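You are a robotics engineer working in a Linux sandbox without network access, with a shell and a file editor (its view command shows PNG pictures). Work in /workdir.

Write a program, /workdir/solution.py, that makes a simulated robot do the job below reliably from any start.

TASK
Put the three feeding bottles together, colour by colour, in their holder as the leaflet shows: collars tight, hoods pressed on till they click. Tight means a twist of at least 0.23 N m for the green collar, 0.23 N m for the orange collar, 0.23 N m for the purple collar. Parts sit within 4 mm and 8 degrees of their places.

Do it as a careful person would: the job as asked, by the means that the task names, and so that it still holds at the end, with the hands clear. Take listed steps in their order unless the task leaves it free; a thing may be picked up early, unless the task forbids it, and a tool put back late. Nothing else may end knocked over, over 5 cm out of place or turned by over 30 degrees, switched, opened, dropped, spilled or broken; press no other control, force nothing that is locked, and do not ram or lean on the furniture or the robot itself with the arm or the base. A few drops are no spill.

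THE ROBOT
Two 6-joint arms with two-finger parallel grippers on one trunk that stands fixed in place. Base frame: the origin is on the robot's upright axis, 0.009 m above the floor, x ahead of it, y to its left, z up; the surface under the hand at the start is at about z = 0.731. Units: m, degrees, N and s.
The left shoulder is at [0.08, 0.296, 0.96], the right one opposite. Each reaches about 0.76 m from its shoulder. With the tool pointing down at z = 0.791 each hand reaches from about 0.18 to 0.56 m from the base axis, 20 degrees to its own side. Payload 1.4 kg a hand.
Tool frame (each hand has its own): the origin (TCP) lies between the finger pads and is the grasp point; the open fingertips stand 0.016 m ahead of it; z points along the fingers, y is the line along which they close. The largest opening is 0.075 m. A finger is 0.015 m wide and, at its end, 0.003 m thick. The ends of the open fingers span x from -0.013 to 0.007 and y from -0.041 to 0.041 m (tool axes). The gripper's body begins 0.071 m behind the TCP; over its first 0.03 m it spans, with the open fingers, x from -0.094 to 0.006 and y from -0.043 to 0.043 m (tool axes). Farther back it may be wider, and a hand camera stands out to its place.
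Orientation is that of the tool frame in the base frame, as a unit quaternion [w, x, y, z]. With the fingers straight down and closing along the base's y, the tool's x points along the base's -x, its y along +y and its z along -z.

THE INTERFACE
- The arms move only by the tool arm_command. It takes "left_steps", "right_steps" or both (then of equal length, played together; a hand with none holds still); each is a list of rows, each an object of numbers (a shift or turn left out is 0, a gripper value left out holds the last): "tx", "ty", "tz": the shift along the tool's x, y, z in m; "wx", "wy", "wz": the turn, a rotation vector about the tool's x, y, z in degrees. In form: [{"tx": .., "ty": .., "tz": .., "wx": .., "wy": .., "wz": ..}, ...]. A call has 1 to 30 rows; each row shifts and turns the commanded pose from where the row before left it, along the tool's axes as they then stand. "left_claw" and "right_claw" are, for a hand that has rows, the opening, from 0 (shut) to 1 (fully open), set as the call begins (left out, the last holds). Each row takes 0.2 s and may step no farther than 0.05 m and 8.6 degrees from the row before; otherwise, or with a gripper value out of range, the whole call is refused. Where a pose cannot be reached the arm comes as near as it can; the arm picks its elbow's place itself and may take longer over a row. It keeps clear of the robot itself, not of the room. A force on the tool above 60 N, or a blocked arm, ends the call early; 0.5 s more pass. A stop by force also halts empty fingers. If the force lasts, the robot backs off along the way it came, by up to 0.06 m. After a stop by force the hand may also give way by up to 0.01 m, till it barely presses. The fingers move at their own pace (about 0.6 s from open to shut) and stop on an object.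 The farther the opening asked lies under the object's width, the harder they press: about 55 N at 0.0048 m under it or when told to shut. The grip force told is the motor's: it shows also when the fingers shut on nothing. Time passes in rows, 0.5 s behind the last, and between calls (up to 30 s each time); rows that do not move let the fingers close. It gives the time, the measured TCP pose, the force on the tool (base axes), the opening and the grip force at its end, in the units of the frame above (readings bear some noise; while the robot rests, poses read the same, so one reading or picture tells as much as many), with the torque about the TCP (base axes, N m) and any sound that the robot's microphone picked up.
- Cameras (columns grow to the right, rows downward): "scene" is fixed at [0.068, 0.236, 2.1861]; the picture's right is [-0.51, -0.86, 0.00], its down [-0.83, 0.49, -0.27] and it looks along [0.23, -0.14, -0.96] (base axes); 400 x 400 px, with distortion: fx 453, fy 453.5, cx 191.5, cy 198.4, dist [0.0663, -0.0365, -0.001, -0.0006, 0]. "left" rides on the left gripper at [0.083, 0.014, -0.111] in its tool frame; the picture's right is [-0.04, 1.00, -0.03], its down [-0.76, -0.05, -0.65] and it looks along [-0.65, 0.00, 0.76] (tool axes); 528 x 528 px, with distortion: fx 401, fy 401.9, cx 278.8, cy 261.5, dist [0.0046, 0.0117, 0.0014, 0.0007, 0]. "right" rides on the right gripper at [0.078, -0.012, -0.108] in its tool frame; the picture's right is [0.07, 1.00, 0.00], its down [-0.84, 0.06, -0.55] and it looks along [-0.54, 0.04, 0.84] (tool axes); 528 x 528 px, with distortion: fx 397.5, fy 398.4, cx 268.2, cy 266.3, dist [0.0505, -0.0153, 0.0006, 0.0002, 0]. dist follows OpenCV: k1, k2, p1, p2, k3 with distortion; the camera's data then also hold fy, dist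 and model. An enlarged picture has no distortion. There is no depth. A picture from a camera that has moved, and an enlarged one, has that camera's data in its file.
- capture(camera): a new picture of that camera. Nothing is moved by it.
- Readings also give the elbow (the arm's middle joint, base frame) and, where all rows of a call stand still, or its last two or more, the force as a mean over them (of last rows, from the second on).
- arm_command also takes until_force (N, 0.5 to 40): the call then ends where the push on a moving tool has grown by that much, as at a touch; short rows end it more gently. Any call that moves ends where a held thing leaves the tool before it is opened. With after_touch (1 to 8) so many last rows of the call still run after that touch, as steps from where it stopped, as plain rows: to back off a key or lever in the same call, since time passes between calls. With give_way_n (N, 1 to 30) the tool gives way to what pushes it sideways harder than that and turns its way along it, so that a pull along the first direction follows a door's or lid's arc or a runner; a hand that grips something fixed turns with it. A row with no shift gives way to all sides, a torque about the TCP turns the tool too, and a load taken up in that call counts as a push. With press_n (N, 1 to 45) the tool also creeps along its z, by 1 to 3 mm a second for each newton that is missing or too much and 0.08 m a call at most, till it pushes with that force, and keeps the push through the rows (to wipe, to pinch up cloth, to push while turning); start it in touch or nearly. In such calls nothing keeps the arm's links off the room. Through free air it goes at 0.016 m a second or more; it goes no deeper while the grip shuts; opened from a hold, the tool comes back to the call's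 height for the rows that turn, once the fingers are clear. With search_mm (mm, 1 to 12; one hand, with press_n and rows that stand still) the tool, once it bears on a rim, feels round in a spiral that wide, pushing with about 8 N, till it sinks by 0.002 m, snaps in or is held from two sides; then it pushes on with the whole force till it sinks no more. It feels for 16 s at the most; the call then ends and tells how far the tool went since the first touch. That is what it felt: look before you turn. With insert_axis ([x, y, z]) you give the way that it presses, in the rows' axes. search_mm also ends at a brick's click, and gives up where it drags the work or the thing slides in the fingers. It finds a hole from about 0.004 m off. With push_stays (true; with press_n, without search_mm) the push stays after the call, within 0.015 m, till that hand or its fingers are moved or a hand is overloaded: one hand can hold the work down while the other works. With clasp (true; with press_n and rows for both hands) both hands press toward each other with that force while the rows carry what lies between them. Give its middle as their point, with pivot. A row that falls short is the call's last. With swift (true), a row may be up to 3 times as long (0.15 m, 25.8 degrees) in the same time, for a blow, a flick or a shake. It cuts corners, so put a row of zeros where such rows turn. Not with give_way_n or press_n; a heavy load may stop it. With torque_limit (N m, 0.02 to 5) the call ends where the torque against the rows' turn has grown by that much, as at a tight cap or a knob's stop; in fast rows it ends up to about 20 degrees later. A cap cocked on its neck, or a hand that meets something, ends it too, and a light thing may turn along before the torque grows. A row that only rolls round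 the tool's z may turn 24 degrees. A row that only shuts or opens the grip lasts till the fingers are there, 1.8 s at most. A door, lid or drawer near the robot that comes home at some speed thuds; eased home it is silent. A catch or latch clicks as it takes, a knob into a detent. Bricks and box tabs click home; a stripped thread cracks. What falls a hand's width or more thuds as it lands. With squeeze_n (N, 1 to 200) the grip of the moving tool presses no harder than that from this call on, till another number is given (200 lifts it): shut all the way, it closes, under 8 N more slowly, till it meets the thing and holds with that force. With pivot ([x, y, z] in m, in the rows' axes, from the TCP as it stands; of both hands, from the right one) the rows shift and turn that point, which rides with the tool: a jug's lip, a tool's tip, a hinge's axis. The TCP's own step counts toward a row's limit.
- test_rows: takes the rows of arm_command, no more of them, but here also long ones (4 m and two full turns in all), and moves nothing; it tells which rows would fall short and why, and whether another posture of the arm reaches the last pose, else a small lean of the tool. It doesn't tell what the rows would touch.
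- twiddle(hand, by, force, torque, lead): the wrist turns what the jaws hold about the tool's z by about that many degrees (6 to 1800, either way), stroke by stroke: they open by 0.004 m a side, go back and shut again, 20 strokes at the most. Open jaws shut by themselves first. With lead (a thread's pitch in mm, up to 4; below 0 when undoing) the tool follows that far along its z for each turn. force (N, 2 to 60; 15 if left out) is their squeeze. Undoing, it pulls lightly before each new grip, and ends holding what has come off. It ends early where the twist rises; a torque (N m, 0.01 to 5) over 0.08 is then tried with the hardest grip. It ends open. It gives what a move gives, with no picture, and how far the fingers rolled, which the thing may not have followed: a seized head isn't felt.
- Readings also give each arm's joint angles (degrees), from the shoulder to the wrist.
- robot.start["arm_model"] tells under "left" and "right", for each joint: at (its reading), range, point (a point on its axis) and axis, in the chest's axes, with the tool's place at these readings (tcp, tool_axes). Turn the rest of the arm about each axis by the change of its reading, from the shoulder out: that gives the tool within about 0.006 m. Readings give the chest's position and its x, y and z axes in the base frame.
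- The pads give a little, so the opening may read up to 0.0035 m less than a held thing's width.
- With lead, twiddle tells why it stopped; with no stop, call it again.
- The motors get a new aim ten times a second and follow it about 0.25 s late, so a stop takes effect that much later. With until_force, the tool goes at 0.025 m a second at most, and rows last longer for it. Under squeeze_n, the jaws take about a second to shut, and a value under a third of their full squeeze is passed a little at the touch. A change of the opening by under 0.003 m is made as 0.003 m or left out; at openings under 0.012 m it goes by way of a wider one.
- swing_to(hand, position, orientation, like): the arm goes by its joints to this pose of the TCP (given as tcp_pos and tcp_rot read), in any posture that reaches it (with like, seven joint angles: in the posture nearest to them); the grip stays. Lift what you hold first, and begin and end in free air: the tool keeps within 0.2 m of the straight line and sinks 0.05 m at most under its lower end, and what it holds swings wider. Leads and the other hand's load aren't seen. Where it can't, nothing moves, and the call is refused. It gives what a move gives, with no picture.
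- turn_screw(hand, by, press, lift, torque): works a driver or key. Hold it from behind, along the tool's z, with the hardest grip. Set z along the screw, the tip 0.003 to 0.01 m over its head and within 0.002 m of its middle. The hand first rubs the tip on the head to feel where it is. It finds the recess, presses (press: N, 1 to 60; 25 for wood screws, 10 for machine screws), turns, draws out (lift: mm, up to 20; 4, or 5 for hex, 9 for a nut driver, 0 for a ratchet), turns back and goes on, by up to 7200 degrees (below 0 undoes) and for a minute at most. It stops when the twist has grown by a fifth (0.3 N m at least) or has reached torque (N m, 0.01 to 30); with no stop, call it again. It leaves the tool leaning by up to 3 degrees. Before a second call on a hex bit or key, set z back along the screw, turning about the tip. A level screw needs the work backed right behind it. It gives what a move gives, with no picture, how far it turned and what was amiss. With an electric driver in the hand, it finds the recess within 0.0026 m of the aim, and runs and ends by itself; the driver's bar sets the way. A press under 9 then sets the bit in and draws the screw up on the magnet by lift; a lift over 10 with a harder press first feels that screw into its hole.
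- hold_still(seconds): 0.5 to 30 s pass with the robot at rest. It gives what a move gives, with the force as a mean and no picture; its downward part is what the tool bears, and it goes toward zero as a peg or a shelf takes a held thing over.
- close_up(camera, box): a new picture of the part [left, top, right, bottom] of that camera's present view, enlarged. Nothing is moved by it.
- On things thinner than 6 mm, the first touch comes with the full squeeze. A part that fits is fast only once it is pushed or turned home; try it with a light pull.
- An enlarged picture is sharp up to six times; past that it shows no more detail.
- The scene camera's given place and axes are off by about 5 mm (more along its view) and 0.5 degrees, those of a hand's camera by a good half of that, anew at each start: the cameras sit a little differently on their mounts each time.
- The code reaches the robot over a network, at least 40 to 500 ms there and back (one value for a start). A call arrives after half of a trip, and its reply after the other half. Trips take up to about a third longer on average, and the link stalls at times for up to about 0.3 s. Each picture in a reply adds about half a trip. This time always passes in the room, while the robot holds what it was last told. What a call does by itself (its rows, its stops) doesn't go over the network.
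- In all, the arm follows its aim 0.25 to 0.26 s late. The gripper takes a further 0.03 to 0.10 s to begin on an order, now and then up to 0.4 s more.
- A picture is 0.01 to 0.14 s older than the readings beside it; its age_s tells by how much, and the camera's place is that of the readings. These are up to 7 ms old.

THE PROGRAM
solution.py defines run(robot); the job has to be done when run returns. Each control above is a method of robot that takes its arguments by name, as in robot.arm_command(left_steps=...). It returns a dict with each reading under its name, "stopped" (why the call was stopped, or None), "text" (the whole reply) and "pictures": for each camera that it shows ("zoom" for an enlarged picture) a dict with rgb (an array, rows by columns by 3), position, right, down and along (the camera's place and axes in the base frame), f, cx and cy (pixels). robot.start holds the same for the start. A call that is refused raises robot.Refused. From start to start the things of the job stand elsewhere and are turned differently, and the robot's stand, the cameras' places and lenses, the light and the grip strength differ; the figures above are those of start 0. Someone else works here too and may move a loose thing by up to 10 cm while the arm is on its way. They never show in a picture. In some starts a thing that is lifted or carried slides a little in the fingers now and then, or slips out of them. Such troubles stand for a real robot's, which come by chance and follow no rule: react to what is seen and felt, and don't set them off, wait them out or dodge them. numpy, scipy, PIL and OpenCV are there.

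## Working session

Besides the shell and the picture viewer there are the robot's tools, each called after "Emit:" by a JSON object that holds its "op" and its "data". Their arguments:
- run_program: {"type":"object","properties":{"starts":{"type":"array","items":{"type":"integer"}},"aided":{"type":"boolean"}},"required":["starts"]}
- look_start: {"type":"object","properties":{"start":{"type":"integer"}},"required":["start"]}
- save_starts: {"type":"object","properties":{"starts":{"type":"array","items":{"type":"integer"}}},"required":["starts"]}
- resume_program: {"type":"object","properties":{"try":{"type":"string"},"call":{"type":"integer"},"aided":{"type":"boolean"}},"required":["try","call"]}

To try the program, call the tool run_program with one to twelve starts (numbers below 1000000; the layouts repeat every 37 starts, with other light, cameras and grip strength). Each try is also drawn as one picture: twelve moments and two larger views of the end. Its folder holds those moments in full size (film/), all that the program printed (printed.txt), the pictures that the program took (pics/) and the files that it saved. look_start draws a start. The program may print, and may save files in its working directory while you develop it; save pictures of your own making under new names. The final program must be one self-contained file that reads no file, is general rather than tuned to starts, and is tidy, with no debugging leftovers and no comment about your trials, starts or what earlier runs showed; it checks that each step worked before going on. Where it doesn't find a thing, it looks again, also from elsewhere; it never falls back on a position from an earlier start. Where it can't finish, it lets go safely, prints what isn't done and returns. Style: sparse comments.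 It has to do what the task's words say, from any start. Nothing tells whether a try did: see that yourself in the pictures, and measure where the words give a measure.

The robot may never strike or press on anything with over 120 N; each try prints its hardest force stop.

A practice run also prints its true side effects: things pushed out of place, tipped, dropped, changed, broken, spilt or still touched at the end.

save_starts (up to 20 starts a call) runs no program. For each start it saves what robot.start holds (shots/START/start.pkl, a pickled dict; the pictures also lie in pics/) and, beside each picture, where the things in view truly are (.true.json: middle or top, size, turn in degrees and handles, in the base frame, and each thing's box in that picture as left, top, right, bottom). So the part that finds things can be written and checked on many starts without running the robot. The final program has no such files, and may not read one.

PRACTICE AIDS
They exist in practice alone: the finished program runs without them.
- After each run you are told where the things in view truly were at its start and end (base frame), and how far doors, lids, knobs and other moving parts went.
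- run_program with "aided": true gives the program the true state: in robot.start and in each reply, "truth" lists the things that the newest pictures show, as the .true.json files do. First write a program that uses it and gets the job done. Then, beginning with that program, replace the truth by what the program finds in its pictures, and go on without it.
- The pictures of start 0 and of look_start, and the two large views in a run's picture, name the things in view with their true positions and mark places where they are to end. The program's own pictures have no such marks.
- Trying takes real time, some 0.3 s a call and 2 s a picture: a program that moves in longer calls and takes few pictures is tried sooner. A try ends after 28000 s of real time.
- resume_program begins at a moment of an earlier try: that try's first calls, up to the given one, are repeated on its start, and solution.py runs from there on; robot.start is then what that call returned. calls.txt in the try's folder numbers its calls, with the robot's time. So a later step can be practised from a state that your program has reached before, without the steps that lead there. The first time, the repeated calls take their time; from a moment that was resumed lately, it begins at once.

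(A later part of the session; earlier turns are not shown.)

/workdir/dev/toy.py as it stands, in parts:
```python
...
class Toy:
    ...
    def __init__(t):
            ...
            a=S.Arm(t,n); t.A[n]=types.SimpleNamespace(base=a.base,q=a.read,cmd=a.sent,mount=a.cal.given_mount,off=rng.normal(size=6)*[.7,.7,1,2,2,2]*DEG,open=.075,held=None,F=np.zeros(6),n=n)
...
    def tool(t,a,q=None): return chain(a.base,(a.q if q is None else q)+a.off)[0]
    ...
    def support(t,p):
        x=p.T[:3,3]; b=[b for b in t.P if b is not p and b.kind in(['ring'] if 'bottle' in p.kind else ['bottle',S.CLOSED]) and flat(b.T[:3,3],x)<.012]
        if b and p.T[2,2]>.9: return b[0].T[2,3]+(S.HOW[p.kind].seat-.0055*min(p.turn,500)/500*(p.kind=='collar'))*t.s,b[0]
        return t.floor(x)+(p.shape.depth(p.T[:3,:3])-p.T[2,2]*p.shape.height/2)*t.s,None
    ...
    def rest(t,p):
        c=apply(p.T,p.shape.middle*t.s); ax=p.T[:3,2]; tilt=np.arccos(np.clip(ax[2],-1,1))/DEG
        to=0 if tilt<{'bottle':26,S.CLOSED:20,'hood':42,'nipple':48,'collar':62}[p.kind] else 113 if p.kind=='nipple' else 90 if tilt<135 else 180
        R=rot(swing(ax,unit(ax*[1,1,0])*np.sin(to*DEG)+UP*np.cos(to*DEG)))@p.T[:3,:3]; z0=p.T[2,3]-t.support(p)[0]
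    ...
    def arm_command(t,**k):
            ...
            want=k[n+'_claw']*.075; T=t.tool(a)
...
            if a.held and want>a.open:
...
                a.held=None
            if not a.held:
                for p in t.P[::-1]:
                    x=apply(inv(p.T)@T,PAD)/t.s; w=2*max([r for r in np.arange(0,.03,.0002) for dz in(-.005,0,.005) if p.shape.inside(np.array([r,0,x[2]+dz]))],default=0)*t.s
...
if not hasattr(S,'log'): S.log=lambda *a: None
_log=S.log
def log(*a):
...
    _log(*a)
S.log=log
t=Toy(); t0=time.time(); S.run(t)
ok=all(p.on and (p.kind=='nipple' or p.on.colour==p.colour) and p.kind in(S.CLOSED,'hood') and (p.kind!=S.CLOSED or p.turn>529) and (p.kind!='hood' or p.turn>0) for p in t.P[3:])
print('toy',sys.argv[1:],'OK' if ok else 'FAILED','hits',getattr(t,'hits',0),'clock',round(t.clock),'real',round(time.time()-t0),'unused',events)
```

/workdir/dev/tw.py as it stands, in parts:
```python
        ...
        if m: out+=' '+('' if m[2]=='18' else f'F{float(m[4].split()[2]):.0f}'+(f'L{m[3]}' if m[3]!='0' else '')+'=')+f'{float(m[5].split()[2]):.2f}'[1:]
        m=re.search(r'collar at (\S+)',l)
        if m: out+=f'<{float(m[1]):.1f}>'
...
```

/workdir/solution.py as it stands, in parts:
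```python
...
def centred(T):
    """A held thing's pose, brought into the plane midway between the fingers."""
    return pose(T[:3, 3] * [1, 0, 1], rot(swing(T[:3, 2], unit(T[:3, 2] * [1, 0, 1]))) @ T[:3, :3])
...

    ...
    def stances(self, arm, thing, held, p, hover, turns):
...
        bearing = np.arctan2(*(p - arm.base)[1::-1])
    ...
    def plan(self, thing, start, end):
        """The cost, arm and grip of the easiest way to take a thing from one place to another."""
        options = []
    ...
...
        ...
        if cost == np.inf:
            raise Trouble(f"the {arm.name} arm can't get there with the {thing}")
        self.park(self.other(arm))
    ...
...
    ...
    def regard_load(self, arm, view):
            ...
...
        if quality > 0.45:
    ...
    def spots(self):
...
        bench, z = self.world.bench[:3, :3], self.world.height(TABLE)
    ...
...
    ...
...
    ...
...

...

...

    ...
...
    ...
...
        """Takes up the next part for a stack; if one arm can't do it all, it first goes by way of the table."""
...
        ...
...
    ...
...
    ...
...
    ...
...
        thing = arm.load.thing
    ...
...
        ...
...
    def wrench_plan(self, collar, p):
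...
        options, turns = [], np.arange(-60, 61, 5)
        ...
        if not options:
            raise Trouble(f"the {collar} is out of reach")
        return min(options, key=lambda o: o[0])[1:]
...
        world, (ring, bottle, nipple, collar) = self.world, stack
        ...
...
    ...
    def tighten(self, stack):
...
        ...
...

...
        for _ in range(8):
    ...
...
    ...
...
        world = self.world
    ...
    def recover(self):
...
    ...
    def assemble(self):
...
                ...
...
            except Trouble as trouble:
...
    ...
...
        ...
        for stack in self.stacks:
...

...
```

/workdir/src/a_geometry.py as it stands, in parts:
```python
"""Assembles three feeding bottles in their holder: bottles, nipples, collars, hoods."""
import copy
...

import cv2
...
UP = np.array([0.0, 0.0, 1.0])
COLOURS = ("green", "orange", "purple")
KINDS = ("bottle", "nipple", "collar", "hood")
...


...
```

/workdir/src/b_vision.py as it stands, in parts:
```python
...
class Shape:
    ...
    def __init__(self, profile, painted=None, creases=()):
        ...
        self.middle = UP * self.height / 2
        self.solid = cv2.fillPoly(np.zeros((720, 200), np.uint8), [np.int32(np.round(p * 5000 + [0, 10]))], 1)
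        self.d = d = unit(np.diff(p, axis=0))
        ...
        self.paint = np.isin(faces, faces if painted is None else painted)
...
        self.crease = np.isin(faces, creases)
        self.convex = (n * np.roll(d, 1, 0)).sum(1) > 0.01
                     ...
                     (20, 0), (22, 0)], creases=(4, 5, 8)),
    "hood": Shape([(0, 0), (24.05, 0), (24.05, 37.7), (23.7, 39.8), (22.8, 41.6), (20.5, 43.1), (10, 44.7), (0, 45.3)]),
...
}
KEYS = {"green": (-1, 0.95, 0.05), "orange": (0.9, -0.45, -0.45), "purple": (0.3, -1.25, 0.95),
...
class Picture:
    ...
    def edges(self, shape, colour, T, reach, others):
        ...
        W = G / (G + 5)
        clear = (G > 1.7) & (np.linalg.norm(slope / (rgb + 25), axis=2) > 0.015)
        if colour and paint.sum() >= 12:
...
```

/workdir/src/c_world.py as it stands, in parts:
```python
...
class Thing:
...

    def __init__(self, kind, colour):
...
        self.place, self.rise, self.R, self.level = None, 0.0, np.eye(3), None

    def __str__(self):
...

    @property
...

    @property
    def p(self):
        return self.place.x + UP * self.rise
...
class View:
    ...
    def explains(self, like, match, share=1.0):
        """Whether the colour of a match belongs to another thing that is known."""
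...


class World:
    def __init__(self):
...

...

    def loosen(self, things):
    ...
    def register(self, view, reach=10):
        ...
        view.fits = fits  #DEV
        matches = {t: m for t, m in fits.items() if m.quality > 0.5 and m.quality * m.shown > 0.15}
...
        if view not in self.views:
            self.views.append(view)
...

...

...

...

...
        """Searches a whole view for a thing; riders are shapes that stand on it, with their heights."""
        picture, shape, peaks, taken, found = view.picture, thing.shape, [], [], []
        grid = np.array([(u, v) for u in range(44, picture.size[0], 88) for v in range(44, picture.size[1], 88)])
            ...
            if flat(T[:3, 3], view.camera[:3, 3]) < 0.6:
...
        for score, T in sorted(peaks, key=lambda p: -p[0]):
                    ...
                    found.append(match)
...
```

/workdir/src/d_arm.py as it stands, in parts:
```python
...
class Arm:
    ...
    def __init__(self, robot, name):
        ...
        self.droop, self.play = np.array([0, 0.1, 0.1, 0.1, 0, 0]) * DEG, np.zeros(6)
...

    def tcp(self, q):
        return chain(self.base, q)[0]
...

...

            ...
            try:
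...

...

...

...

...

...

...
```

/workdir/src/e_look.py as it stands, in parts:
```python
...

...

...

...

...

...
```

```bash
cd /workdir; cat > tmp/e5.py <<'E'
from ed import *
G='a_geometry.py'; V='b_vision.py'; W='c_world.py'; E='e_look.py'; A='d_arm.py'
sub(G,'import copy\n','import copy\nfrom collections import namedtuple\nfrom contextlib import suppress\n')
sub(G,'''COLOURS = ("green", "orange", "purple")
''','''COLOURS = ("green", "orange", "purple")
KINDS = ("bottle", "nipple", "collar", "hood")
CLOSED = "closed bottle"
''')
# vision
sub(V,'np.zeros((600, 200), np.uint8)','np.zeros((720, 200), np.uint8)'); sub(V,'0, 599)','0, 719)')
sub(V,'''        self.painted = UP * (p[:-1, 1] + p[1:, 1])[self.paint].mean() / 2
''','''        self.painted = np.outer((p[:-1, 1] + p[1:, 1])[self.paint] / 2, UP)
''')
sub(V,'''(10, 44.7), (0, 45.3)]),
''','''(10, 44.7), (0, 45.3)]),
    CLOSED: Shape([(0, 0), (23.2, 0), (25, 1.8), (25, 54), (25, 71.9), (25, 73.7), (19.1, 84.2), (19.1, 88), (24.2, 88),
                   (24.2, 102.4), (21.5, 102.4), (21.5, 108), (13, 108), (13, 113), (12.2, 117), (10.5, 120.4),
                   (7.9, 122.8), (5, 123.8), (5.6, 131), (4.8, 135.8), (0, 137.4)], painted=(3, 7, 8, 9, 10, 11),
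                  creases=(11,)),
''')
sub(V,'CLEAR = 0.015\n',''); sub(V,'> CLEAR)','> 0.015)')
# world
sub(W,'''        self.kind, self.colour, self.shape = kind, colour, SHAPES[kind]
        self.place, self.rise, self.R, self.level = None, 0.0, np.eye(3), None
''','''        self.kind, self.colour, self.fast = kind, colour, False
        self.place, self.rise, self.R, self.level = None, 0.0, np.eye(3), None
''')
sub(W,'''    """A part or ring. With a level it stands upright and is a landmark; the parts on a bottle share its place."""''','''    """A part or a ring of the holder. With a level it stands upright; a ring and its parts share one place."""''')
sub(W,'''    @property
    def p(self):''','''    @property
    def shape(self):
        return SHAPES[self.kind]

    @property
    def p(self):''')
between(W,'''        sight = unit(apply(match.T, like.shape.painted))''','''class World''','''        sight = unit(apply(match.T, like.shape.painted.mean(0)))
        alike = [t for t in self.world.things if t.colour == like.colour or (like.kind, t.kind) == ("nipple", CLOSED)]
        return any(np.linalg.norm(np.cross(sight, apply(self.seen(t.T), t.shape.painted)), axis=1).min()
                   < share * t.shape.radius for t in alike)


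''')
sub(W,'''    def mount(self, thing, bottle, rise):
        self.put(thing, bottle.T, bottle.level)
        thing.place, thing.rise = bottle.place, rise * self.scale
''','''    def mount(self, thing, ring, rise):
        self.put(thing, ring.T, HOLDER)
        thing.place, thing.rise = ring.place, rise
''')
sub(W,'''        matches = {t: m for t, m in fits.items() if m.quality > 0.5 and m.quality * m.shown > 0.15}
''','''        matches = {t: m for t, m in fits.items() if m.quality > 0.5 and m.quality * m.shown > 0.15}
        filled = {t.place for t in matches if t.kind != "ring"}
        matches = {t: m for t, m in matches.items() if t.kind != "ring" or t.place not in filled}
''')
sub(W,'''    def sweep(self, view, thing, level, attitudes=(np.eye(3),), riders=()):
        """Searches a whole view for a thing; riders are shapes that stand on it, with their heights."""
''','''    def recapture(self, view, things):
        """Follows things that share a place to where a view shows them, if that is close by."""
        picture, shifts = view.picture, []
        for t in things:
            T, middle = view.seen(t.T), apply(t.T, t.shape.middle * self.scale)
            reach = min(40, int(4 / np.linalg.norm(T[:3, 3])))
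            shifts += [view.on_level(apply(G, t.shape.middle), middle[2]) - middle for key in (t.colour, None)
                       for score, G in picture.peaks(t.shape, key, T, reach, view.others(t)) if score > 0.05]
        place, start = things[0].place, things[0].place.x

        def quality(shift):
            place.x = start + shift
            fits = [picture.fit(t.shape, t.colour, view.seen(t.T), view.others(t)) for t in things]
            place.x = start
            return max(m.quality * min(1, m.shown / 0.4) for m in fits)

        best, shift = max(((quality(s), s) for s in shifts if np.linalg.norm(s) < 0.025), key=lambda r: r[0],
                          default=(0, 0))
        log('recapture', things[-1], best, shift * 1000)  #DEV
        if best > 0.6:
            self.loosen(things)
            things[0].place.x = things[0].place.prior = start + shift
        return best > 0.6

    def sweep(self, view, thing, key, level, attitudes=(np.eye(3),), riders=()):
        """Searches a whole view for a thing; riders are shapes that stand on it, with their heights."""
''')
sub(W,'peaks += picture.peaks(shape, thing.colour, view.seen(T), 28, count=3)','peaks += picture.peaks(shape, key, view.seen(T), 28, count=3)')
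sub(W,'''        return found
''','''        return [match for match in found if not view.explains(thing, match, 0.7)]
''')
# arm
sub(A,'''        self.load = None

''','''        self.load, self.clicked = None, False

''')
sub(A,'''    def aim_for(self, T, force=np.zeros(3), at=np.zeros(3), twist=0.0):
        """The joint aim at which the soft arm truly has the pose T while it exerts a force and a twist."""
        q = self.cal.joints(T) - self.play
        wrench = np.r_[force, np.cross(at - T[:3, 3], force) + UP * twist]
''','''    def aim_for(self, T, force=np.zeros(3), at=np.zeros(3)):
        """The joint aim at which the soft arm truly has the pose T while it exerts a force at a point."""
        q = self.cal.joints(T) - self.play
        wrench = np.r_[force, np.cross(at - T[:3, 3], force)]
''')
sub(A,'''            reply = self.note(self.robot.arm_command(**rows, **pace, **options))
            self.aim, self.sent = path[i:i + 30][-1], end
''','''            try:
                reply = self.note(self.robot.arm_command(**rows, **pace, **options))
            except self.robot.Refused as refusal:
                raise Trouble(f"a move was refused ({refusal})") from None
            self.aim, self.sent = path[i:i + 30][-1], end
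            sounds = " ".join(line for line in reply["text"].split("\\n") if line.startswith("heard"))
            self.clicked |= "snap" in sounds or "click" in sounds
''')
sub(A,'''        try:
            self.note(self.robot.swing_to(hand=self.name, position=self.sent[:3, 3].tolist(), orientation=[w, x, y, z]))
        except self.robot.Refused:
            pass
''','''        with suppress(self.robot.Refused):
            self.note(self.robot.swing_to(hand=self.name, position=self.sent[:3, 3].tolist(), orientation=[w, x, y, z]))
''')
between(A,'''    def settle(self''','''    def jaws(self''','''    def settle(self, T, tolerance=0.0012, tries=6, point=PAD, weights=np.diag([1, 1, 0.5])):
        """Comes to rest at T in free air, and learns how far the joints droop."""
        for i in range(tries):
            if np.linalg.norm(weights @ (apply(self.tool, point) - apply(T, point))) < tolerance * (0.85 + 0.15 * i):
                break
            self.glide(T)
            self.droop = np.clip(0.7 * self.droop + 0.3 * (self.read - self.aim), -0.4 * DEG, 0.5 * DEG)
            log('settle', weights @ (apply(self.tool, point) - apply(T, point)) * 1000, (self.read - self.aim) / DEG)  #DEV

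    def stoop(self, T, point, height):
        """Comes lightly down on T by the shoulder alone, while friction holds the other joints where they settled.

        Gives how far a point in the tool frame stays above its goal."""
        q, shoulder, goal = self.cal.joints(T), np.eye(6)[1] * DEG, apply(T, point)
        way = apply(self.cal.tool(q - shoulder), point) - apply(self.cal.tool(q), point)
        above = self.cal.tool(q - shoulder * height / way[2])
        self.glide(above)
        self.settle(above, 0.001, 7, point, np.eye(3) - np.outer(way / way[2] - 0.15 * UP, UP))
        for beyond in (-0.002, 0.0005, 0.001):
            left = apply(self.tool, point)[2] - goal[2]
            if left < 0.001:
                break
            path = self.ramp(self.aim + shoulder * (left + beyond) / way[2], int(left / 0.003) + 2)
            self.follow(path + path[-1:])
            log('stoop', (apply(self.tool, point) - goal) * 1000, (self.aim - self.read) / DEG, self.force)  #DEV
        return apply(self.tool, point)[2] - goal[2]

    def relax(self):
        self.follow(self.ramp(self.read - self.droop, 3))

''')
# look
sub(E,'''        self.parts = {kind: [Thing(kind, "cream" if kind == "nipple" else c) for c in COLOURS] for kind in SHAPES}
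''','''        self.parts = {kind: [Thing(kind, "cream" if kind == "nipple" else c) for c in COLOURS]
                      for kind in ("ring",) + KINDS}
''')
between(E,'''    def look(self''','''    def viewpoint(self''','''    def look(self, arm, reach=10):
        world, view = self.world, self.snap(arm)
        world.register(view, reach)
        if world.surveyed:
            seen = {t.place for t in view.matches}
            groups = [[t for t in world.things if t.place is place]
                      for place in dict.fromkeys(t.place for t in view.missed) if place not in seen]
            if sum(world.recapture(view, group) for group in groups):
                world.register(view, reach)
            del world.views[world.surveyed:-24]
        arm.read, arm.play = view.read, view.play.x
        show(view)  #DEV
        return view

''')
sub(E,'''self.world.sweep(view, thing, level)]''','''self.world.sweep(view, thing, thing.colour, level)]''')
sub(E,'''        if self.lost(things):
            raise Trouble("not found: " + ", ".join(map(str, self.lost(things))))
''','''        for thing in self.lost(things):
            fellows = [t.p for t in world.things if t.kind == thing.kind]
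            if thing.kind == "ring" or not fellows:
                raise Trouble(f"the {thing} can't be found")
            thing.place = Unknown(np.mean(fellows, 0), [1.0] * 3)
''')
between(E,'''        world.surveyed = len(world.views)''',None,'''        world.surveyed = len(world.views)

    def sight(self, arm, things):
        """Whether one of the things is seen in its place, from here or else from farther off."""
        if any(t in self.world.views[-1].matches for t in things):
            return True
        back = arm.tool
        seen = self.visit(arm, things[-1].middle, 0.26) and set(things) & set(self.look(arm).matches)
        if seen:
            self.go(arm, back)
        return bool(seen)

    def viewer(self, point):
        """The free arm that is best placed to look at a point; the other one makes way."""
        arm = min(self.arms, key=lambda a: bool(a.load) + abs(flat(point, a.base) - 0.35))
        self.park(self.other(arm))
        return arm

    def likeliest(self, view, thing, T, riders):
        """The best match for a thing near a pose, also if it leans or is upside down."""
        shape, middle = thing.shape, apply(T, thing.shape.middle)
        others = [(rider, view.seen(pose(UP * rise) @ T)) for rider, rise in riders] + view.others()

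        def tried(lean, toward):
            guess = view.seen(turned(T, T[:3, :3] @ rot(UP * toward * DEG) @ [lean * DEG, 0, 0], middle))
            match = view.picture.find(shape, thing.colour, guess, 50, others, 0.15)
            return view.picture.fit(shape, thing.colour, match.T, others, 0.15)

        best = tried(0, 0)
        if best.quality < 0.8 and thing.kind != "ring":
            leans = [(180, 0)] + [(lean, a) for lean, step in ((18, 60), (38, 45)) for a in range(0, 360, step)]
            rival = max((tried(*lean) for lean in leans), key=lambda m: m.quality * min(1, m.shown / 0.5))
            best = rival if rival.quality > best.quality + 0.12 else best
        return best

    def examine(self, arm, thing, T, riders):
        """Checks a sighting from close by and enters the thing into the map if it holds."""
        world, shape, sights = self.world, thing.shape, []
        for turn, tilt in ((-40, 10), (40, 10), (0, 35), (0, -5)):
            if len(sights) == 2 or not self.visit(arm, apply(T, shape.middle), 0.24, turn, tilt):
                continue
            view = self.look(arm)
            match = self.likeliest(view, thing, T, riders)
            log('examine', thing, match.quality, match.shown, view.placed(match.T)[:3, 3], view.placed(match.T)[:3, 2])  #DEV
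            if match.quality > 0.55 and match.shown > 0.25:
                sights.append((view, match))
                T = view.placed(match.T)
            elif match.shown > 0.6 and match.quality < 0.4 and not sights:
                break
        if len(sights) < 2:
            return False
        axis = unit(sum(v.placed(m.T)[:3, 2] * m.shown for v, m in sights))
        world.put(thing, pose(T[:3, 3], np.eye(3) if axis[2] > np.cos(5 * DEG) else rot(swing(UP, axis))), None, 0.02)
        for view, match in sights:
            own = view.placed(match.T)[:3, :3]
            match.X = match.X @ (thing.R.T @ rot(swing(own[:, 2], thing.R[:, 2])) @ own).T
            view.matches[thing] = match
        world.adjust(3, 5)
        log('examined', thing, thing.p, thing.R[:, 2], [m.miss for _, m in sights], (thing.p[2] - world.height(TRAY)) * 1000); brief(thing.kind[-6:])  #DEV
        twin = any(np.linalg.norm(t.middle - thing.middle) < 0.02 for t in world.things
                   if t is not thing and t.colour == thing.colour)
        if twin or max(m.miss for _, m in sights) > 2:
            world.forget(thing)
            return False
        level = min((TRAY, TABLE, HOLDER), key=lambda z: abs(world.height(z) - thing.p[2]))
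        if thing.R[2, 2] == 1 and abs(world.height(level) - thing.p[2]) < 0.003:
            thing.level = level
        return True

    def hunt(self, thing, riders=()):
        """Searches for a thing that has been moved or has fallen, outward from where it last was."""
        world, last = self.world, np.r_[thing.middle[:2], self.world.height(TRAY) + 0.03]
        if thing.level == HOLDER and self.examine(self.viewer(last), thing, thing.T, riders):
            return
        lying = rot([0, (113 if thing.kind == "nipple" else 90) * DEG, 0])
        fallen = [rot(UP * a * DEG) @ lying for a in range(0, 360, 30)] + [rot([0, np.pi, 0])]
        level, postures = (HOLDER, [[np.eye(3)]]) if thing.kind == "ring" else (TRAY, [[np.eye(3)], fallen])
        around = [last + rot(UP * a * DEG) @ [far, 0, 0] for far, step in ((0.12, 90), (0.28, 45))
                  for a in range(0, 360, step)]
        for point, distance, turn, tilt in ([(last, 0.36, 0, 0), (last, 0.36, 50, -10), (last, 0.36, -50, -10)]
                                            + [(p, 0.4, 0, -5) for p in around]):
            arm = self.viewer(point)
            if not self.visit(arm, point, distance, turn, tilt):
                continue
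            view = self.look(arm)
            for attitudes in postures:
                for key in (thing.colour, None):
                    matches = world.sweep(view, thing, key, level, attitudes, riders)
                    log('hunt', thing, len(attitudes), key, [(round(float(m.quality), 2), view.placed(m.T)[:3, 3]) for m in matches])  #DEV
                    for match in sorted(matches, key=lambda m: -m.quality)[:2]:
                        if self.examine(arm, thing, view.placed(match.T), riders):
                            return
            brief(thing.kind[-6:])  #DEV
        raise Trouble(f"the {thing} can't be found")


''')
E
cat > src/f_job.py <<'E'
# ---------------------------------------------------------------- handling

# Where and how hard a part is gripped, the height of its seat, the way down to it, and how proud it may stand there.
Handling = namedtuple("Handling", "height width squeeze seat way proud")
HOW = {"bottle": Handling(0.092, 0.0382, 35, 0.0, 0.032, 0.006),
       "nipple": Handling(0.018, 0.0256, 8, 0.096, 0.016, 0.0022),
       "collar": Handling(0.0105, 0.0484, 200, 0.0935, 0.054, 0.004),
       "hood": Handling(0.025, 0.0481, 35, 0.1024, 0.045, 0.007),
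       CLOSED: Handling(0.0975, 0.0484, 200, 0.0, 0.032, 0.006)}
SCREWED_DOWN, PITCH = 0.088, 0.004
TIGHT = 0.23


def pinch(tilt, height=0.0):
    """The pose in the tool frame of something upright that is gripped at a height, the fingers leaning by tilt."""
    return inv(pose(UP * height, attitude(0, tilt * DEG)) @ pose(-PAD))


def centred(T):
    """A held thing's pose, brought into the plane midway between the fingers."""
    return pose(T[:3, 3] * [1, 0, 1], rot(swing(T[:3, 2], unit(T[:3, 2] * [1, 0, 1]))) @ T[:3, :3])


class Handler(Cell):
    """Takes parts up and puts them down."""

    def grip(self, thing, tilt):
        return pinch(tilt, HOW[thing.kind].height * self.world.scale)

    def gape(self, thing):
        return min(OPEN, HOW[thing.kind].width * self.world.scale + 0.022)

    def stances(self, arm, thing, held, p, hover, turns):
        """Tool poses that have a held thing upright at p, with their joints' room and their clearance."""
        bearing = np.arctan2(*(p - arm.base)[1::-1])
        lead = np.arctan2(*inv(held)[1::-1, 1]) - np.pi / 2
        T = np.array([pose(p, rot(UP * (bearing + a * DEG - lead))) @ inv(held) for a in turns])
        above = np.array([pose(UP * h) @ T for h in (0, hover / 2, hover)])
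        ignore = [t for t in self.world.things if t is thing or flat(t.p, p) < 0.022]
        return (T, slack(arm.cal.joints(above)).min(0) / DEG,
                self.clearance(arm, above, self.gape(thing), ignore).min(0))

    def stance(self, arm, thing, held, p, turns=np.arange(-100, 101, 10)):
        T, room, gap = self.stances(arm, thing, held, p, 0.06, turns)
        cost = (turns / 50) ** 2 + (np.maximum(14 - room, 0) / 5) ** 2 + (np.maximum(0.012 - gap, 0) / 0.003) ** 2
        cost[(room < 0) | (gap < -0.002)] = np.inf
        return cost.min(), T[np.argmin(cost)]

    def plan(self, thing, start, end):
        """The cost, arm and grip of the easiest way to take a thing from one place to another."""
        options = []
        for arm in self.arms:
            for tilt in range(-5, 56, 5):
                held = self.grip(thing, tilt)
                cost = (tilt / 20) ** 2 + self.stance(arm, thing, held, start)[0]
                options.append((cost + (self.stance(arm, thing, held, end)[0] if cost < np.inf else 0), arm, held))
        return min(options, key=lambda o: o[0])

    def hover(self, arm, thing, held, p, height, **choice):
        """Goes over the place p, and gives the attitude in which the held thing would stand there."""
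        cost, T = self.stance(arm, thing, held, p, **choice)
        log('hover', arm.name, thing, p, cost, arm.cal.joints(T) / DEG)  #DEV
        if cost == np.inf:
            raise Trouble(f"the {arm.name} arm can't get there with the {thing}")
        self.park(self.other(arm))
        self.go(arm, pose(UP * (height + 0.02)) @ T, None if arm.load else self.gape(thing))
        arm.glide(pose(UP * height) @ T, 0.008)
        return (T @ held)[:3, :3]

    def rise(self, arm, height):
        arm.glide(pose(UP * height) @ arm.tool, 0.012)

    def shut(self, arm, thing):
        width = HOW[thing.kind].width * self.world.scale
        for _ in range(2):
            arm.jaws(0, HOW[thing.kind].squeeze)
            st(arm, f'shut {width:.4f}')  #DEV
            if width - (0.012 if thing.kind == "nipple" else 0.004) < arm.opening < width + 0.004:
                return
        raise Trouble(f"the {thing} wasn't gripped right")

    def take(self, arm, thing, T):
        """Goes down to the tool pose T, grips the thing and lifts it."""
        arm.glide(pose(UP * 0.012) @ T, 0.006, opening=self.gape(thing))
        arm.settle(T)
        self.world.loosen([thing])
        self.shut(arm, thing)
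        arm.load = Load(thing, centred(inv(arm.tool) @ thing.T))
        self.snap(arm); keep(self, arm, thing, arm.load.T)  #DEV
        self.world.remove(thing)
        for stack in self.stacks:
            if thing in stack:
                stack.remove(thing)
        self.rise(arm, 0.045)

    def pick(self, arm, thing, held):
        height = (thing.shape.height - HOW[thing.kind].height) * self.world.scale + 0.025
        R = self.hover(arm, thing, held, thing.p, height)
        self.look(arm)
        stack = next((s for s in self.stacks if thing in s), None)
        if not self.sight(arm, stack or [thing]):
            if not stack:
                self.world.remove(thing)
            raise Trouble(f"the {thing} isn't where it was")
        self.take(arm, thing, pose(thing.p, R) @ inv(held))

    def regard_load(self, arm, view):
        """Sees how the thing now lies in the fingers."""
        thing, was, mount, s = arm.load.thing, arm.load.T, arm.cal.mount, self.world.scale
        keep(self, arm, thing, was)  #DEV
        soft = thing.kind == "nipple"
        picture = view.picture.squashed(mount[1, :3], np.clip(arm.opening / HOW[thing.kind].width / s, 0.75, 1) if soft else 1)

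        def fitted(down, turn):
            T = inv(mount) @ turned(was, np.array([0, turn * DEG, 0]), PAD) @ pose(-UP * down)
            T[:3, 3] = np.linalg.solve(picture.warp, T[:3, 3]) / s
            match = picture.fit(thing.shape, None, T, lean=0.01 if soft else 0.05)
            return match.quality, mount @ pose(picture.warp @ match.T[:3, 3] * s, match.T[:3, :3])

        quality, T = fitted(0, 0)
        log('held', thing, quality, (T[:3, 3] - was[:3, 3]) * 1000, swing(was[:3, 2], T[:3, 2]) / DEG)  #DEV
        if quality < 0.65:
            best = max((fitted(down, turn) for down in np.arange(-0.003, 0.022, 0.002)
                        for turn in ((0,) if soft else (0, -8, 8))), key=lambda f: f[0])
            quality, T = best if best[0] > quality + 0.12 else (quality, T)
            log('held search', best[0], (best[1][:3, 3] - was[:3, 3]) * 1000, swing(was[:3, 2], best[1][:3, 2]) / DEG)  #DEV
        if soft:
            # A squashed thing's size tells nothing of its distance, so only the line of sight counts.
            middle, axis = apply(T, thing.shape.middle), was[:3, 2]
            ways = np.c_[np.cross([0, 1, 0], axis), axis]
            normal = np.cross([0, 1, 0], middle - mount[:3, 3])
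            across, along = normal @ (middle - apply(was, thing.shape.middle)) / (normal @ ways)
            T = pose(ways @ ([0, along] if along < -0.003 else [np.clip(0.6 * across, -0.001, 0.001), 0])) @ was
            log('held soft', across * 1000, along * 1000)  #DEV
        if quality > 0.45:
            arm.load = Load(thing, centred(T))

    def release(self, arm, gape):
        thing = arm.load.thing
        arm.load = None
        arm.jaws(gape)
        self.rise(arm, thing.shape.height - HOW[thing.kind].height + (0.05 if thing.kind == "collar" else 0.025))

    def spots(self):
        """Places on the bare table between the trays, as free as there are."""
        bench, z = self.world.bench[:3, :3], self.world.height(TABLE)
        places = [np.r_[(self.aisle + bench @ [ahead, aside, 0])[:2], z]
                  for ahead in (0, -0.025, -0.05) for aside in (0, -0.04, 0.04)]
        room = [min(flat(p, t.middle) for t in self.world.things) for p in places]
        return [p for p, r in zip(places, room) if r >= min(0.09, max(room))]

    def set_down(self, arm, p, level, held, **choice):
        thing = arm.load.thing
        T = pose(p, self.hover(arm, thing, held, p, 0.024, **choice)) @ inv(held)
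        arm.stoop(T, held[:3, 3], 0.018)
        arm.relax()
        self.world.put(thing, T @ arm.load.T, level)
        self.release(arm, self.gape(thing))

    def put_away(self, arm):
        """Sets the load down on the table, or back on its tray."""
        self.regard_load(arm, self.snap(arm))
        thing, held = arm.load.thing, arm.load.T
        places = [(p, TABLE) for p in self.spots()] + [(thing.p, TRAY)] * (thing.level == TRAY)
        cost, p, level = min(((self.stance(arm, thing, held, p)[0], p, level) for p, level in places), key=lambda o: o[0])
        if cost < np.inf:
            self.set_down(arm, p, level, held)
        else:
            self.tip_up(arm)

    def stand_up(self, thing):
        """Takes a thing that leans or lies, with the fingers as nearly along its axis as can be, and tips it up."""
        point, axis, options = apply(thing.T, UP * HOW[thing.kind].height * self.world.scale), thing.R[:, 2], []
        for arm in self.arms:
            turns = np.arange(-104, 105, 4)
            headings = np.arctan2(*(point - arm.base)[1::-1]) + turns * DEG
            square = np.abs(np.cos(headings) * axis[1] - np.sin(headings) * axis[0]) < 0.08
            for tilt in range(-45, 46, 3):
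                for turn in turns[square][::1 + square.sum() // 8]:
                    cost, T = self.stance(arm, thing, pinch(tilt), point, np.array([turn]))
                    options.append((0.5 * cost + np.arccos(-T[:3, 2] @ axis) / DEG, arm, tilt, turn))
        _, arm, tilt, turn = min(options, key=lambda o: o[0])
        log('stand up', thing, axis, arm.name, tilt, turn, _)  #DEV
        R = self.hover(arm, thing, pinch(tilt), point, 0.05, turns=np.array([turn]))
        was = thing.p
        self.look(arm)
        try:
            self.take(arm, thing, pose(point + thing.p - was, R) @ inv(pinch(tilt)))
        finally:
            self.world.remove(thing)
        self.tip_up(arm)

    def tip_up(self, arm):
        """Sets the load down as upright as the wrist allows, or else lying sideways, where it is easier to take."""
        thing, H, s, options = arm.load.thing, arm.load.T, self.world.scale, []
        turns, p = np.array([-90, -75, 75, 90]), self.spots()[0]
        for tilt in range(-81, 82, 3):
            A = attitude(0, tilt * DEG)
            R = A @ H[:3, :3]
            held = pinch(tilt, thing.shape.depth(R) * s - A[2] @ (apply(H, thing.shape.middle * s) - PAD))
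            for choice in ({"turns": turns}, {})[:1 + (R[2, 2] > 0.9)]:
                cost = self.stance(arm, thing, held, p, **choice)[0]
                options.append((0.3 * cost + np.arccos(np.clip(R[2, 2], -1, 1)) / DEG, held, choice))
        _, held, choice = min(options, key=lambda o: o[0])
        log('tip up', _, np.arccos((inv(held) @ H)[2, 2]) / DEG)  #DEV
        try:
            self.set_down(arm, p, None, held, **choice)
        finally:
            self.world.remove(thing)
        self.hunt(thing)


# ---------------------------------------------------------------- the job

STEPS = ("its bottle isn't in the holder", "its nipple isn't on", "its collar isn't on", "its collar isn't tight",
         "its collar isn't screwed down", "its hood isn't on")


def stage(stack):
    top = stack[-1]
    return {"ring": 0, "bottle": 1, "nipple": 2, "collar": 4, CLOSED: 5 if top.fast else 3, "hood": 6}[top.kind]


class Job(Handler):
    """Builds a stack of parts in each ring of the holder."""

    def seat(self, stack, thing):
        return stack[0].p + UP * HOW[thing.kind].seat * self.world.scale

    def wanted(self, stack):
        """The loose parts that could go on a stack next."""
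        kind = {0: "bottle", 1: "nipple", 2: "collar", 5: "hood"}.get(stage(stack))
        return [t for t in self.parts.get(kind, ()) if t.colour in ("cream", stack[0].colour)
                and not any(t in s for s in self.stacks)]

    def fetch(self, stack):
        """Takes up the next part for a stack; if one arm can't do it all, it first goes by way of the table."""
        thing = min(self.wanted(stack), key=lambda t: (flat(t.p, stack[0].p) > 0.04, flat(t.p, self.left.base)))
        for _ in range(3):
            if thing.R[2, 2] < 1:
                self.stand_up(thing)
        if thing.R[2, 2] < 1:
            raise Trouble(f"the {thing} can't be stood up")
        end = self.seat(stack, thing)
        cost, arm, held = self.plan(thing, thing.p, end)
        log('plan', thing, cost)  #DEV
        if cost > 9:
            ways = [(self.plan(thing, thing.p, p), self.plan(thing, p, end), p) for p in self.spots()]
            first, second, p = min(ways, key=lambda w: w[0][0] + w[1][0])
            log('relay', first[0], second[0], p)  #DEV
            if max(first[0], second[0]) + 3 < cost:
                _, arm, held = first
                self.pick(arm, thing, held)
                self.set_down(arm, p, TABLE, arm.load.T)
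                self.look(arm)
                cost, arm, held = self.plan(thing, thing.p, end)
        self.pick(arm, thing, held)
        return arm

    def misfit(self, view, thing):
        """How well a part is seen on its stack, and how far it is off sideways, in height and in lean."""
        others = view.others(thing)
        match = max((view.picture.fit(thing.shape, colour, view.seen(pose(UP * up) @ thing.T), others, 0.05)
                     for colour in (None, thing.colour) for up in (0, 0.003, -0.003)), key=lambda m: m.quality)
        T, eye = view.placed(match.T), view.camera[:3, 3]
        middle = apply(T, thing.shape.middle)
        sight = unit(middle - eye)
        aside, up, _ = np.linalg.solve(np.c_[unit(np.cross(UP, sight)), UP, sight], middle - thing.middle)
        log('misfit', thing, match.quality, match.shown, np.array([aside, up, _]) * 1000, swing(UP, T[:3, 2]) / DEG)  #DEV
        return match.quality, abs(aside), up, np.arccos(min(T[2, 2], 1))

    def sits(self, view, thing):
        quality, aside, up, lean = self.misfit(view, thing)
        return quality > 0.5 and aside < 0.003 and abs(up) < (0.004 if thing.fast else 0.0025) and lean < 6 * DEG

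    def add(self, stack, thing):
        self.world.mount(thing, stack[0], HOW[thing.kind].seat * self.world.scale)
        stack.append(thing)
        self.world.loosen([s[0] for s in self.stacks])

    def lay_in(self, arm, T):
        """Lays a nipple into a bottle's mouth without pushing it; tells whether it went in."""
        inside = arm.stoop(T, arm.load.T[:3, 3], 0.015) < HOW["nipple"].proud
        arm.relax()
        return inside

    def push_in(self, arm, T):
        """Works a part down into its place with a light push; tells whether it went in."""
        how, p = HOW[arm.load.thing.kind], (T @ arm.load.T)[:3, 3]
        above = pose(UP * how.way * self.world.scale) @ T
        arm.glide(above)
        arm.settle(above, 0.002, 2)
        arm.settle(pose(UP * min(0.022, how.way / 2)) @ T, tries=1)
        arm.glide(T, 0.002)
        for size in (0, 0.002, 0.004):
            ring = [size * np.array([np.cos(a), np.sin(a), 0]) for a in np.arange(12 if size else 0) * 0.9]
            path = [arm.aim_for(pose(d) @ T, -4 * UP, p) for d in ring + [np.zeros(3)]]
            arm.follow(arm.shaken(arm.ramp(path[0], 3) + path[1:]))
            st(arm, f'push {size}', T)  #DEV
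            if (arm.tool @ arm.load.T)[2, 3] < p[2] + how.proud:
                return True
        arm.relax()
        return False

    def lower(self, arm, stack):
        """Brings the load down on a stack, and gives the tool's pose there."""
        thing = arm.load.thing
        height = HOW[thing.kind].way * self.world.scale + 0.008
        R = self.hover(arm, thing, arm.load.T, self.seat(stack, thing), height)
        side = arm.tool[:3, 1] * [1, 1, 0]
        for out, aside in ((0, 0), (-1.5, 0), (1.5, 0), (0, 2), (0, -2))[:5 if thing.kind == "nipple" else 2]:
            self.regard_load(arm, self.look(arm))
            if not self.sight(arm, stack):
                raise Trouble(f"the place for the {thing} isn't where it was")
            T = pose(self.seat(stack, thing) + (out * np.cross(side, UP) + aside * side) / 1000, R) @ inv(arm.load.T)
            if self.lay_in(arm, T) if thing.kind == "nipple" else self.push_in(arm, T):
                return T
            self.snap(arm); brief(thing.kind[-6:], stack[0].colour + ' feed')  #DEV
            arm.follow(arm.ramp(arm.aim_for(pose(UP * 0.015) @ arm.tool), 4))
            arm.glide(pose(UP * height) @ T, 0.008)
        raise Trouble(f"the {thing} doesn't go down into its place")

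    def press_home(self, arm, T):
        arm.jaws(0)
        for force in (10, 16, 24, 32, 40, 48):
            arm.follow(arm.ramp(arm.pressing(T, force), 4))
            st(arm, f'press {force}', T)  #DEV
            if arm.clicked:
                break
        arm.follow(arm.ramp(arm.pressing(T, 3), 5))
        return arm.clicked

    def install(self, stack):
        arm = next((a for a in self.arms if a.load), None) or self.fetch(stack)
        thing, arm.clicked = arm.load.thing, False
        T = self.lower(arm, stack)
        if thing.kind == "hood":
            thing.fast = self.press_home(arm, T)
        if thing.kind != "nipple":
            arm.glide(T)
        self.add(stack, thing)
        self.release(arm, max(0.06, self.gape(thing)))
        if not self.sits(self.look(arm), thing):
            raise Trouble(f"the {thing} doesn't seem to sit right")
        brief(thing.kind if thing.kind == 'nipple' else str(thing), stack[0].colour + ' feed', 'holder')  #DEV

    def wrench_plan(self, collar, p):
        """The arm, grip and range of turns that suit screwing at p."""
        options, turns = [], np.arange(-60, 61, 5)
        for arm in self.arms:
            for tilt in range(0, 51, 5):
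                held = self.grip(collar, tilt)
                _, room, gap = self.stances(arm, collar, held, p, 0.01, turns)
                entry = self.stance(arm, collar, held, p)[0] < np.inf
                ok = np.r_[False, (room > 8) & (gap > 0.002) & entry, False]
                for i, j in np.flatnonzero(np.diff(ok)).reshape(-1, 2):
                    cost = ((tilt - 10) / 15) ** 2 + 200 / (turns[j - 1] - turns[i] + 1) + 30 * flat(p, arm.base)
                    options += [(cost, arm, held, turns[j - 1], turns[i])] * int(j - i > 4)
        if not options:
            raise Trouble(f"the {collar} is out of reach")
        return min(options, key=lambda o: o[0])[1:]

    def screw_down(self, stack):
        """Runs a collar down stroke by stroke, pressing so that the bottle doesn't turn along."""
        world, (ring, bottle, nipple, collar) = self.world, stack
        rise = UP * (SCREWED_DOWN - 0.001) * world.scale
        arm, held, first, last = self.wrench_plan(collar, ring.p + rise)
        log('wrench', arm.name, first, last, flat(bottle.p, arm.base))  #DEV
        self.hover(arm, collar, held, ring.p + rise, 0.065)
        self.look(arm)
        if not self.sight(arm, stack):
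            raise Trouble(f"the {bottle} isn't where it was")
        stroke = self.stances(arm, collar, held, ring.p + rise, 0, np.linspace(first, last, (first - last) // 8 + 2))[0]
        arm.glide(pose(UP * 0.03) @ stroke[0], 0.006)
        for total in range(0, 1000, first - last):
            final = (collar.rise / world.scale - SCREWED_DOWN + 0.0005) / PITCH * 360 < first - last
            if total:
                arm.follow(arm.shaken([arm.aim_for(T) for T in stroke[-2::-1]]))
            arm.settle(stroke[0], 0.002)
            self.shut(arm, collar)
            path = [arm.pressing(T, 18 if total < 720 else 32) for T in stroke]
            arm.follow(arm.ramp(path[0], 3) + path[1:] + path[-1:])
            st(arm, 'stroke', stroke[-1])  #DEV
            arm.follow(arm.ramp(arm.pressing(stroke[-1], 2), 4))
            arm.glide(stroke[-1])
            arm.jaws(self.gape(collar))
            view = self.snap(arm)
            collar.rise = np.clip(collar.rise + self.misfit(view, collar)[2] - self.misfit(view, nipple)[2],
                                  0.087 * world.scale, 0.095 * world.scale)
            log('total', total + first - last, 'collar at', collar.rise / world.scale * 1000); brief(str(collar), collar.colour + ' feed', 'holder')  #DEV
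            if final:
                break
        self.rise(arm, 0.065)
        if collar.rise / world.scale > SCREWED_DOWN + 0.003:
            raise Trouble(f"the {collar} doesn't take the thread")
        for part in (collar, nipple, bottle):
            world.remove(part)
            stack.remove(part)
        self.parts["collar"].remove(collar)
        self.parts["nipple"].remove(nipple)
        bottle.kind = CLOSED
        log('closed', bottle.colour)  #DEV
        self.add(stack, bottle)

    def tighten(self, stack):
        """Lifts a bottle by its collar and twists that tight, while the other hand holds the body."""
        bottle = stack[1]
        _, arm, held = self.plan(bottle, bottle.p, bottle.p)
        helper = self.other(arm)
        self.pick(arm, bottle, held)
        place = [0.34 - 0.015 * (self.troubles % 3), arm.side * 0.03, self.world.height(TABLE) + 0.205]
        S = pose(place, rot([-arm.side * 38 * DEG, 0, 0]))
        hold = S @ pose(UP * 0.022, attitude(arm.side * 90 * DEG, 100 * DEG)) @ pose(-PAD)
        lead = np.arctan2(*inv(arm.load.T)[1::-1, 1]) - np.pi / 2

        def at(turn):
            return S @ pose(R=rot(UP * ((turn - arm.side * 20) * DEG - lead))) @ inv(arm.load.T)

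        self.go(arm, at(25))
        self.regard_load(arm, self.snap(arm))
        arm.settle(at(25), 0.002)
        self.go(helper, hold @ pose(-UP * 0.07), OPEN)
        try:
            helper.glide(hold, 0.006)
            helper.settle(hold, 0.002)
            self.snap(helper); brief(bottle.colour)  #DEV
            self.shut(helper, bottle)
            bottle.fast = self.wring(arm, helper, at, S[:3, 2])
            self.snap(helper); brief(bottle.colour)  #DEV
        finally:
            with suppress(Trouble):
                arm.jaws(0)
            helper.jaws(OPEN)
            helper.glide(hold @ pose(-UP * 0.07), 0.012)
            self.park(helper)
        self.install(stack)
        if not bottle.fast:
            raise Trouble(f"the {bottle.colour} collar doesn't get tight")

    def wring(self, arm, helper, at, axis):
        """Twists till both hands feel well over the tight torque, taking a new grip where the wrist runs out."""
        for _ in range(8):
            turn, twists = 25, [0]
            while turn > -24 and twists[-1] < 1.6 * TIGHT:
                turn -= 3.5 if twists[-1] < 0.1 else 1.5
                path = arm.ramp(arm.aim_for(at(turn)), 2)
                helper.note(arm.follow(path + path[-1:] * 2))
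                twists.append(min(arm.moment @ axis, -helper.moment @ axis))
                log('wring', turn, arm.moment @ axis, -helper.moment @ axis)  #DEV
            arm.relax()
            if twists[-1] >= 1.6 * TIGHT or min(twists[-4:]) > 1.2 * TIGHT:
                return True
            arm.jaws(self.gape(arm.load.thing))
            arm.follow(arm.shaken([arm.aim_for(at(x)) for x in np.linspace(turn, 25, 8)]))
            arm.settle(at(25), 0.002)
            self.shut(arm, arm.load.thing)
        return False

    def inspect(self, stack):
        """Looks a stack over: finds it again if it has been moved, and strikes off what doesn't sit right."""
        world, ring, base, seen = self.world, stack[0], stack[:2][-1], set()
        for hunted in (False, True):
            for turn, tilt in ((0, 20), (40, 10), (-40, 10)):
                arm = self.viewer(ring.p)
                if self.visit(arm, (base.middle + stack[-1].middle) / 2, 0.24, turn, tilt):
                    view = self.look(arm)
                    seen |= set(stack) & set(view.matches)
                    if seen and self.sits(view, stack[-1]):
                        return
            if seen or hunted:
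                break
            for thing in stack:
                world.remove(thing)
            self.hunt(ring, [(t.shape, t.rise) for t in stack[1:]])
            for thing in stack[1:]:
                world.mount(thing, ring, thing.rise)
        for thing in stack[-1 if seen - {ring} else 1:]:
            world.remove(thing)
            stack.remove(thing)

    def free_hands(self):
        """Notes what has slipped out, and lifts the hands clear."""
        world = self.world
        for arm in self.arms:
            with suppress(Trouble):
                arm.relax()
            if arm.load and arm.opening < 0.004:
                st(arm, 'recover'); self.snap(arm); brief(arm.load.thing.kind[-6:])  #DEV
                world.put(arm.load.thing, arm.tool @ arm.load.T)
                world.remove(arm.load.thing)
                arm.load = None
            if arm.tool[2, 3] < world.height(TRAY) + 0.16:
                if not arm.load:
                    arm.jaws(max(0.05, min(OPEN, arm.opening + 0.02)))
                self.rise(arm, 0.06)

    def recover(self):
        """Empties the hands, checks the stacks and finds whatever has gone astray."""
        self.free_hands()
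        for stack in self.stacks:
            self.inspect(stack)
        for arm in self.arms:
            if arm.load:
                self.put_away(arm)
        for thing in self.lost([t for kind in KINDS for t in self.parts[kind]]):
            self.hunt(thing)
            for stack in self.stacks:
                off = np.linalg.norm((thing.p - self.seat(stack, thing)) * [1, 1, 1.4])
                if thing in self.wanted(stack) and thing.R[2, 2] > np.cos(6 * DEG) and off < 0.0035:
                    self.add(stack, thing)

    def assemble(self):
        """Takes the step that is most behind, till a last look shows all three bottles done."""
        self.troubles, unsure = 0, bool(self.lost(sum(self.parts.values(), [])))
        while self.troubles < 12:
            try:
                if unsure:
                    self.recover()
                stack = min(self.stacks, key=stage)
                if stage(stack) == len(STEPS):
                    return
                {3: self.tighten, 4: self.screw_down}.get(stage(stack), self.install)(stack)
                unsure = min(map(stage, self.stacks)) == len(STEPS)
                if len(set(map(stage, self.stacks))) == 1: checkpoint(self, f's{stage(stack)}')  #DEV
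            except Trouble as trouble:
                print(f"{trouble}; looking again")
                log('TROUBLE', trouble); checkpoint(self, 'trouble')  #DEV
                self.troubles, unsure = self.troubles + 1, True

    def finish(self):
        """Lets go of everything, gets the hands clear and tells what isn't done."""
        with suppress(Trouble):
            self.free_hands()
        for arm in self.arms:
            with suppress(Trouble):
                if arm.load:
                    self.put_away(arm)
                self.park(arm)
        for stack in self.stacks:
            print(f"{stack[0].colour}: " + ("done" if stage(stack) == len(STEPS) else "not done, " + STEPS[stage(stack)]))


def run(robot):
    job = Job(robot)
    try:
        job.survey()
        report(job); checkpoint(job, 'survey')  #DEV
        job.assemble()
    except Trouble as trouble:
        print(trouble)
    job.finish()
E
cd tmp; python3 e5.py; cd ..; cat > tmp/e6.py <<'E'
from ed import *
T='/workdir/dev/toy.py'
sub(T,"b.kind==('ring' if p.kind=='bottle' else 'bottle')","b.kind in(['ring'] if 'bottle' in p.kind else ['bottle',S.CLOSED])")
sub(T,"(S.SEAT[p.kind]-.0055*min(p.turn,500)/500)","(S.HOW[p.kind].seat-.0055*min(p.turn,500)/500*(p.kind=='collar'))")
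sub(T,"{'bottle':26,","{'bottle':26,S.CLOSED:20,")
sub(T,"t.picks={k:0 for k in KINDS}","t.picks={k:0 for k in KINDS+(S.CLOSED,)}")
sub(T,"            if a.held and want>a.open: t.rest(a.held); a.held=None\n","            o=t.A['left' if n=='right' else 'right']\n            if a.held and want>a.open:\n                if o.held is not a.held: t.rest(a.held)\n                else: o.H=inv(t.tool(o))@o.held.T\n                a.held=None\n")
sub(T,"            if p:\n","""            o=t.A['left' if n=='right' else 'right']
            if p and o.held is p:
                ax=p.T[:3,2]; X=t.tool(a)@a.H; d=-rotvec(X[:3,:3]@p.T[:3,:3].T)@ax/DEG; go=np.clip(d,0,530-p.turn); p.turn+=go; a.H=a.H@pose(R=rot(UP*go*DEG))
                a.F[3:]=ax*.13*(d-go); o.F=-a.F
                if d>go: a.q=inverse(a.base,turned(t.tool(a),ax*(d-go)*DEG,X[:3,3]))-a.off
            elif p:
""")
sub(T,"t=Toy(); t0=time.time()","""_log=S.log
def log(*a):
    if a and a[0]=='closed':
        b=[p for p in t.P if p.kind=='bottle' and p.colour==a[1]][0]; top=[p for p in t.P if p.on is b]; assert len(top)==2
        b.kind,b.shape,b.turn=S.CLOSED,SHAPES[S.CLOSED],max(p.turn for p in top)-float(os.environ.get('LOOSE',0)); t.P=[p for p in t.P if p not in top]
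    _log(*a)
S.log=log
t=Toy(); t0=time.time()""")
sub(T,"(p.kind!='collar' or p.turn>490)","p.kind in(S.CLOSED,'hood') and (p.kind!=S.CLOSED or p.turn>529)")
E
cd tmp; python3 e6.py; cd ..; ./build.sh dev; (python3 dev/toy.py 12 & python3 dev/toy.py 19; wait); ./L toy12 | grep -E "TROUBLE|Error|File|HIT|CHECK" | head -30
```

```text
the place for the purple bottle isn't where it was; looking again
the place for the green closed bottle isn't where it was; looking again
the green ring can't be found; looking again
the green ring can't be found; looking again
the green ring can't be found; looking again
the green ring can't be found; looking again
the green ring can't be found; looking again
the green ring can't be found; looking again
the green ring can't be found; looking again
the green ring can't be found; looking again
the green ring can't be found; looking again
the green ring can't be found; looking again
green: not done, its bottle isn't in the holder
orange: not done, its collar isn't screwed down
purple: not done, its collar isn't screwed down
toy ['12'] FAILED hits 0 clock 1073 real 259 unused []
the place for the green bottle isn't where it was; looking again
the place for the green bottle isn't where it was; looking again
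the green ring can't be found; looking again
the green ring can't be found; looking again
the green ring can't be found; looking again
the green ring can't be found; looking again
the green ring can't be found; looking again
the green ring can't be found; looking again
the green ring can't be found; looking again
the green ring can't be found; looking again
the green ring can't be found; looking again
the green ring can't be found; looking again
green: not done, its bottle isn't in the holder
orange: not done, its bottle isn't in the holder
purple: not done, its bottle isn't in the holder
toy ['19'] FAILED hits 0 clock 524 real 279 unused []
[65 72.0] CHECKPOINT survey
[126 195.7] TROUBLE the place for the purple bottle isnt where it was
[126 195.7] CHECKPOINT trouble
[175 288.7] CHECKPOINT s1
[240 417.0] CHECKPOINT s2
[303 564.5] CHECKPOINT s4
[387 733.2] TROUBLE the place for the green closed bottle isnt where it was
[387 733.2] CHECKPOINT trouble
[436 769.0] TROUBLE the green ring cant be found
[436 769.0] CHECKPOINT trouble
[483 799.3] TROUBLE the green ring cant be found
[483 799.3] CHECKPOINT trouble
[530 829.6] TROUBLE the green ring cant be found
[530 829.6] CHECKPOINT trouble
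[577 859.9] TROUBLE the green ring cant be found
[577 859.9] CHECKPOINT trouble
[624 890.2] TROUBLE the green ring cant be found
[624 890.2] CHECKPOINT trouble
[671 920.5] TROUBLE the green ring cant be found
[671 920.5] CHECKPOINT trouble
[718 950.8] TROUBLE the green ring cant be found
[718 950.8] CHECKPOINT trouble
[765 981.1] TROUBLE the green ring cant be found
[765 981.1] CHECKPOINT trouble
[812 1011.4] TROUBLE the green ring cant be found
[812 1011.4] CHECKPOINT trouble
[859 1041.7] TROUBLE the green ring cant be found
[859 1041.7] CHECKPOINT trouble
```

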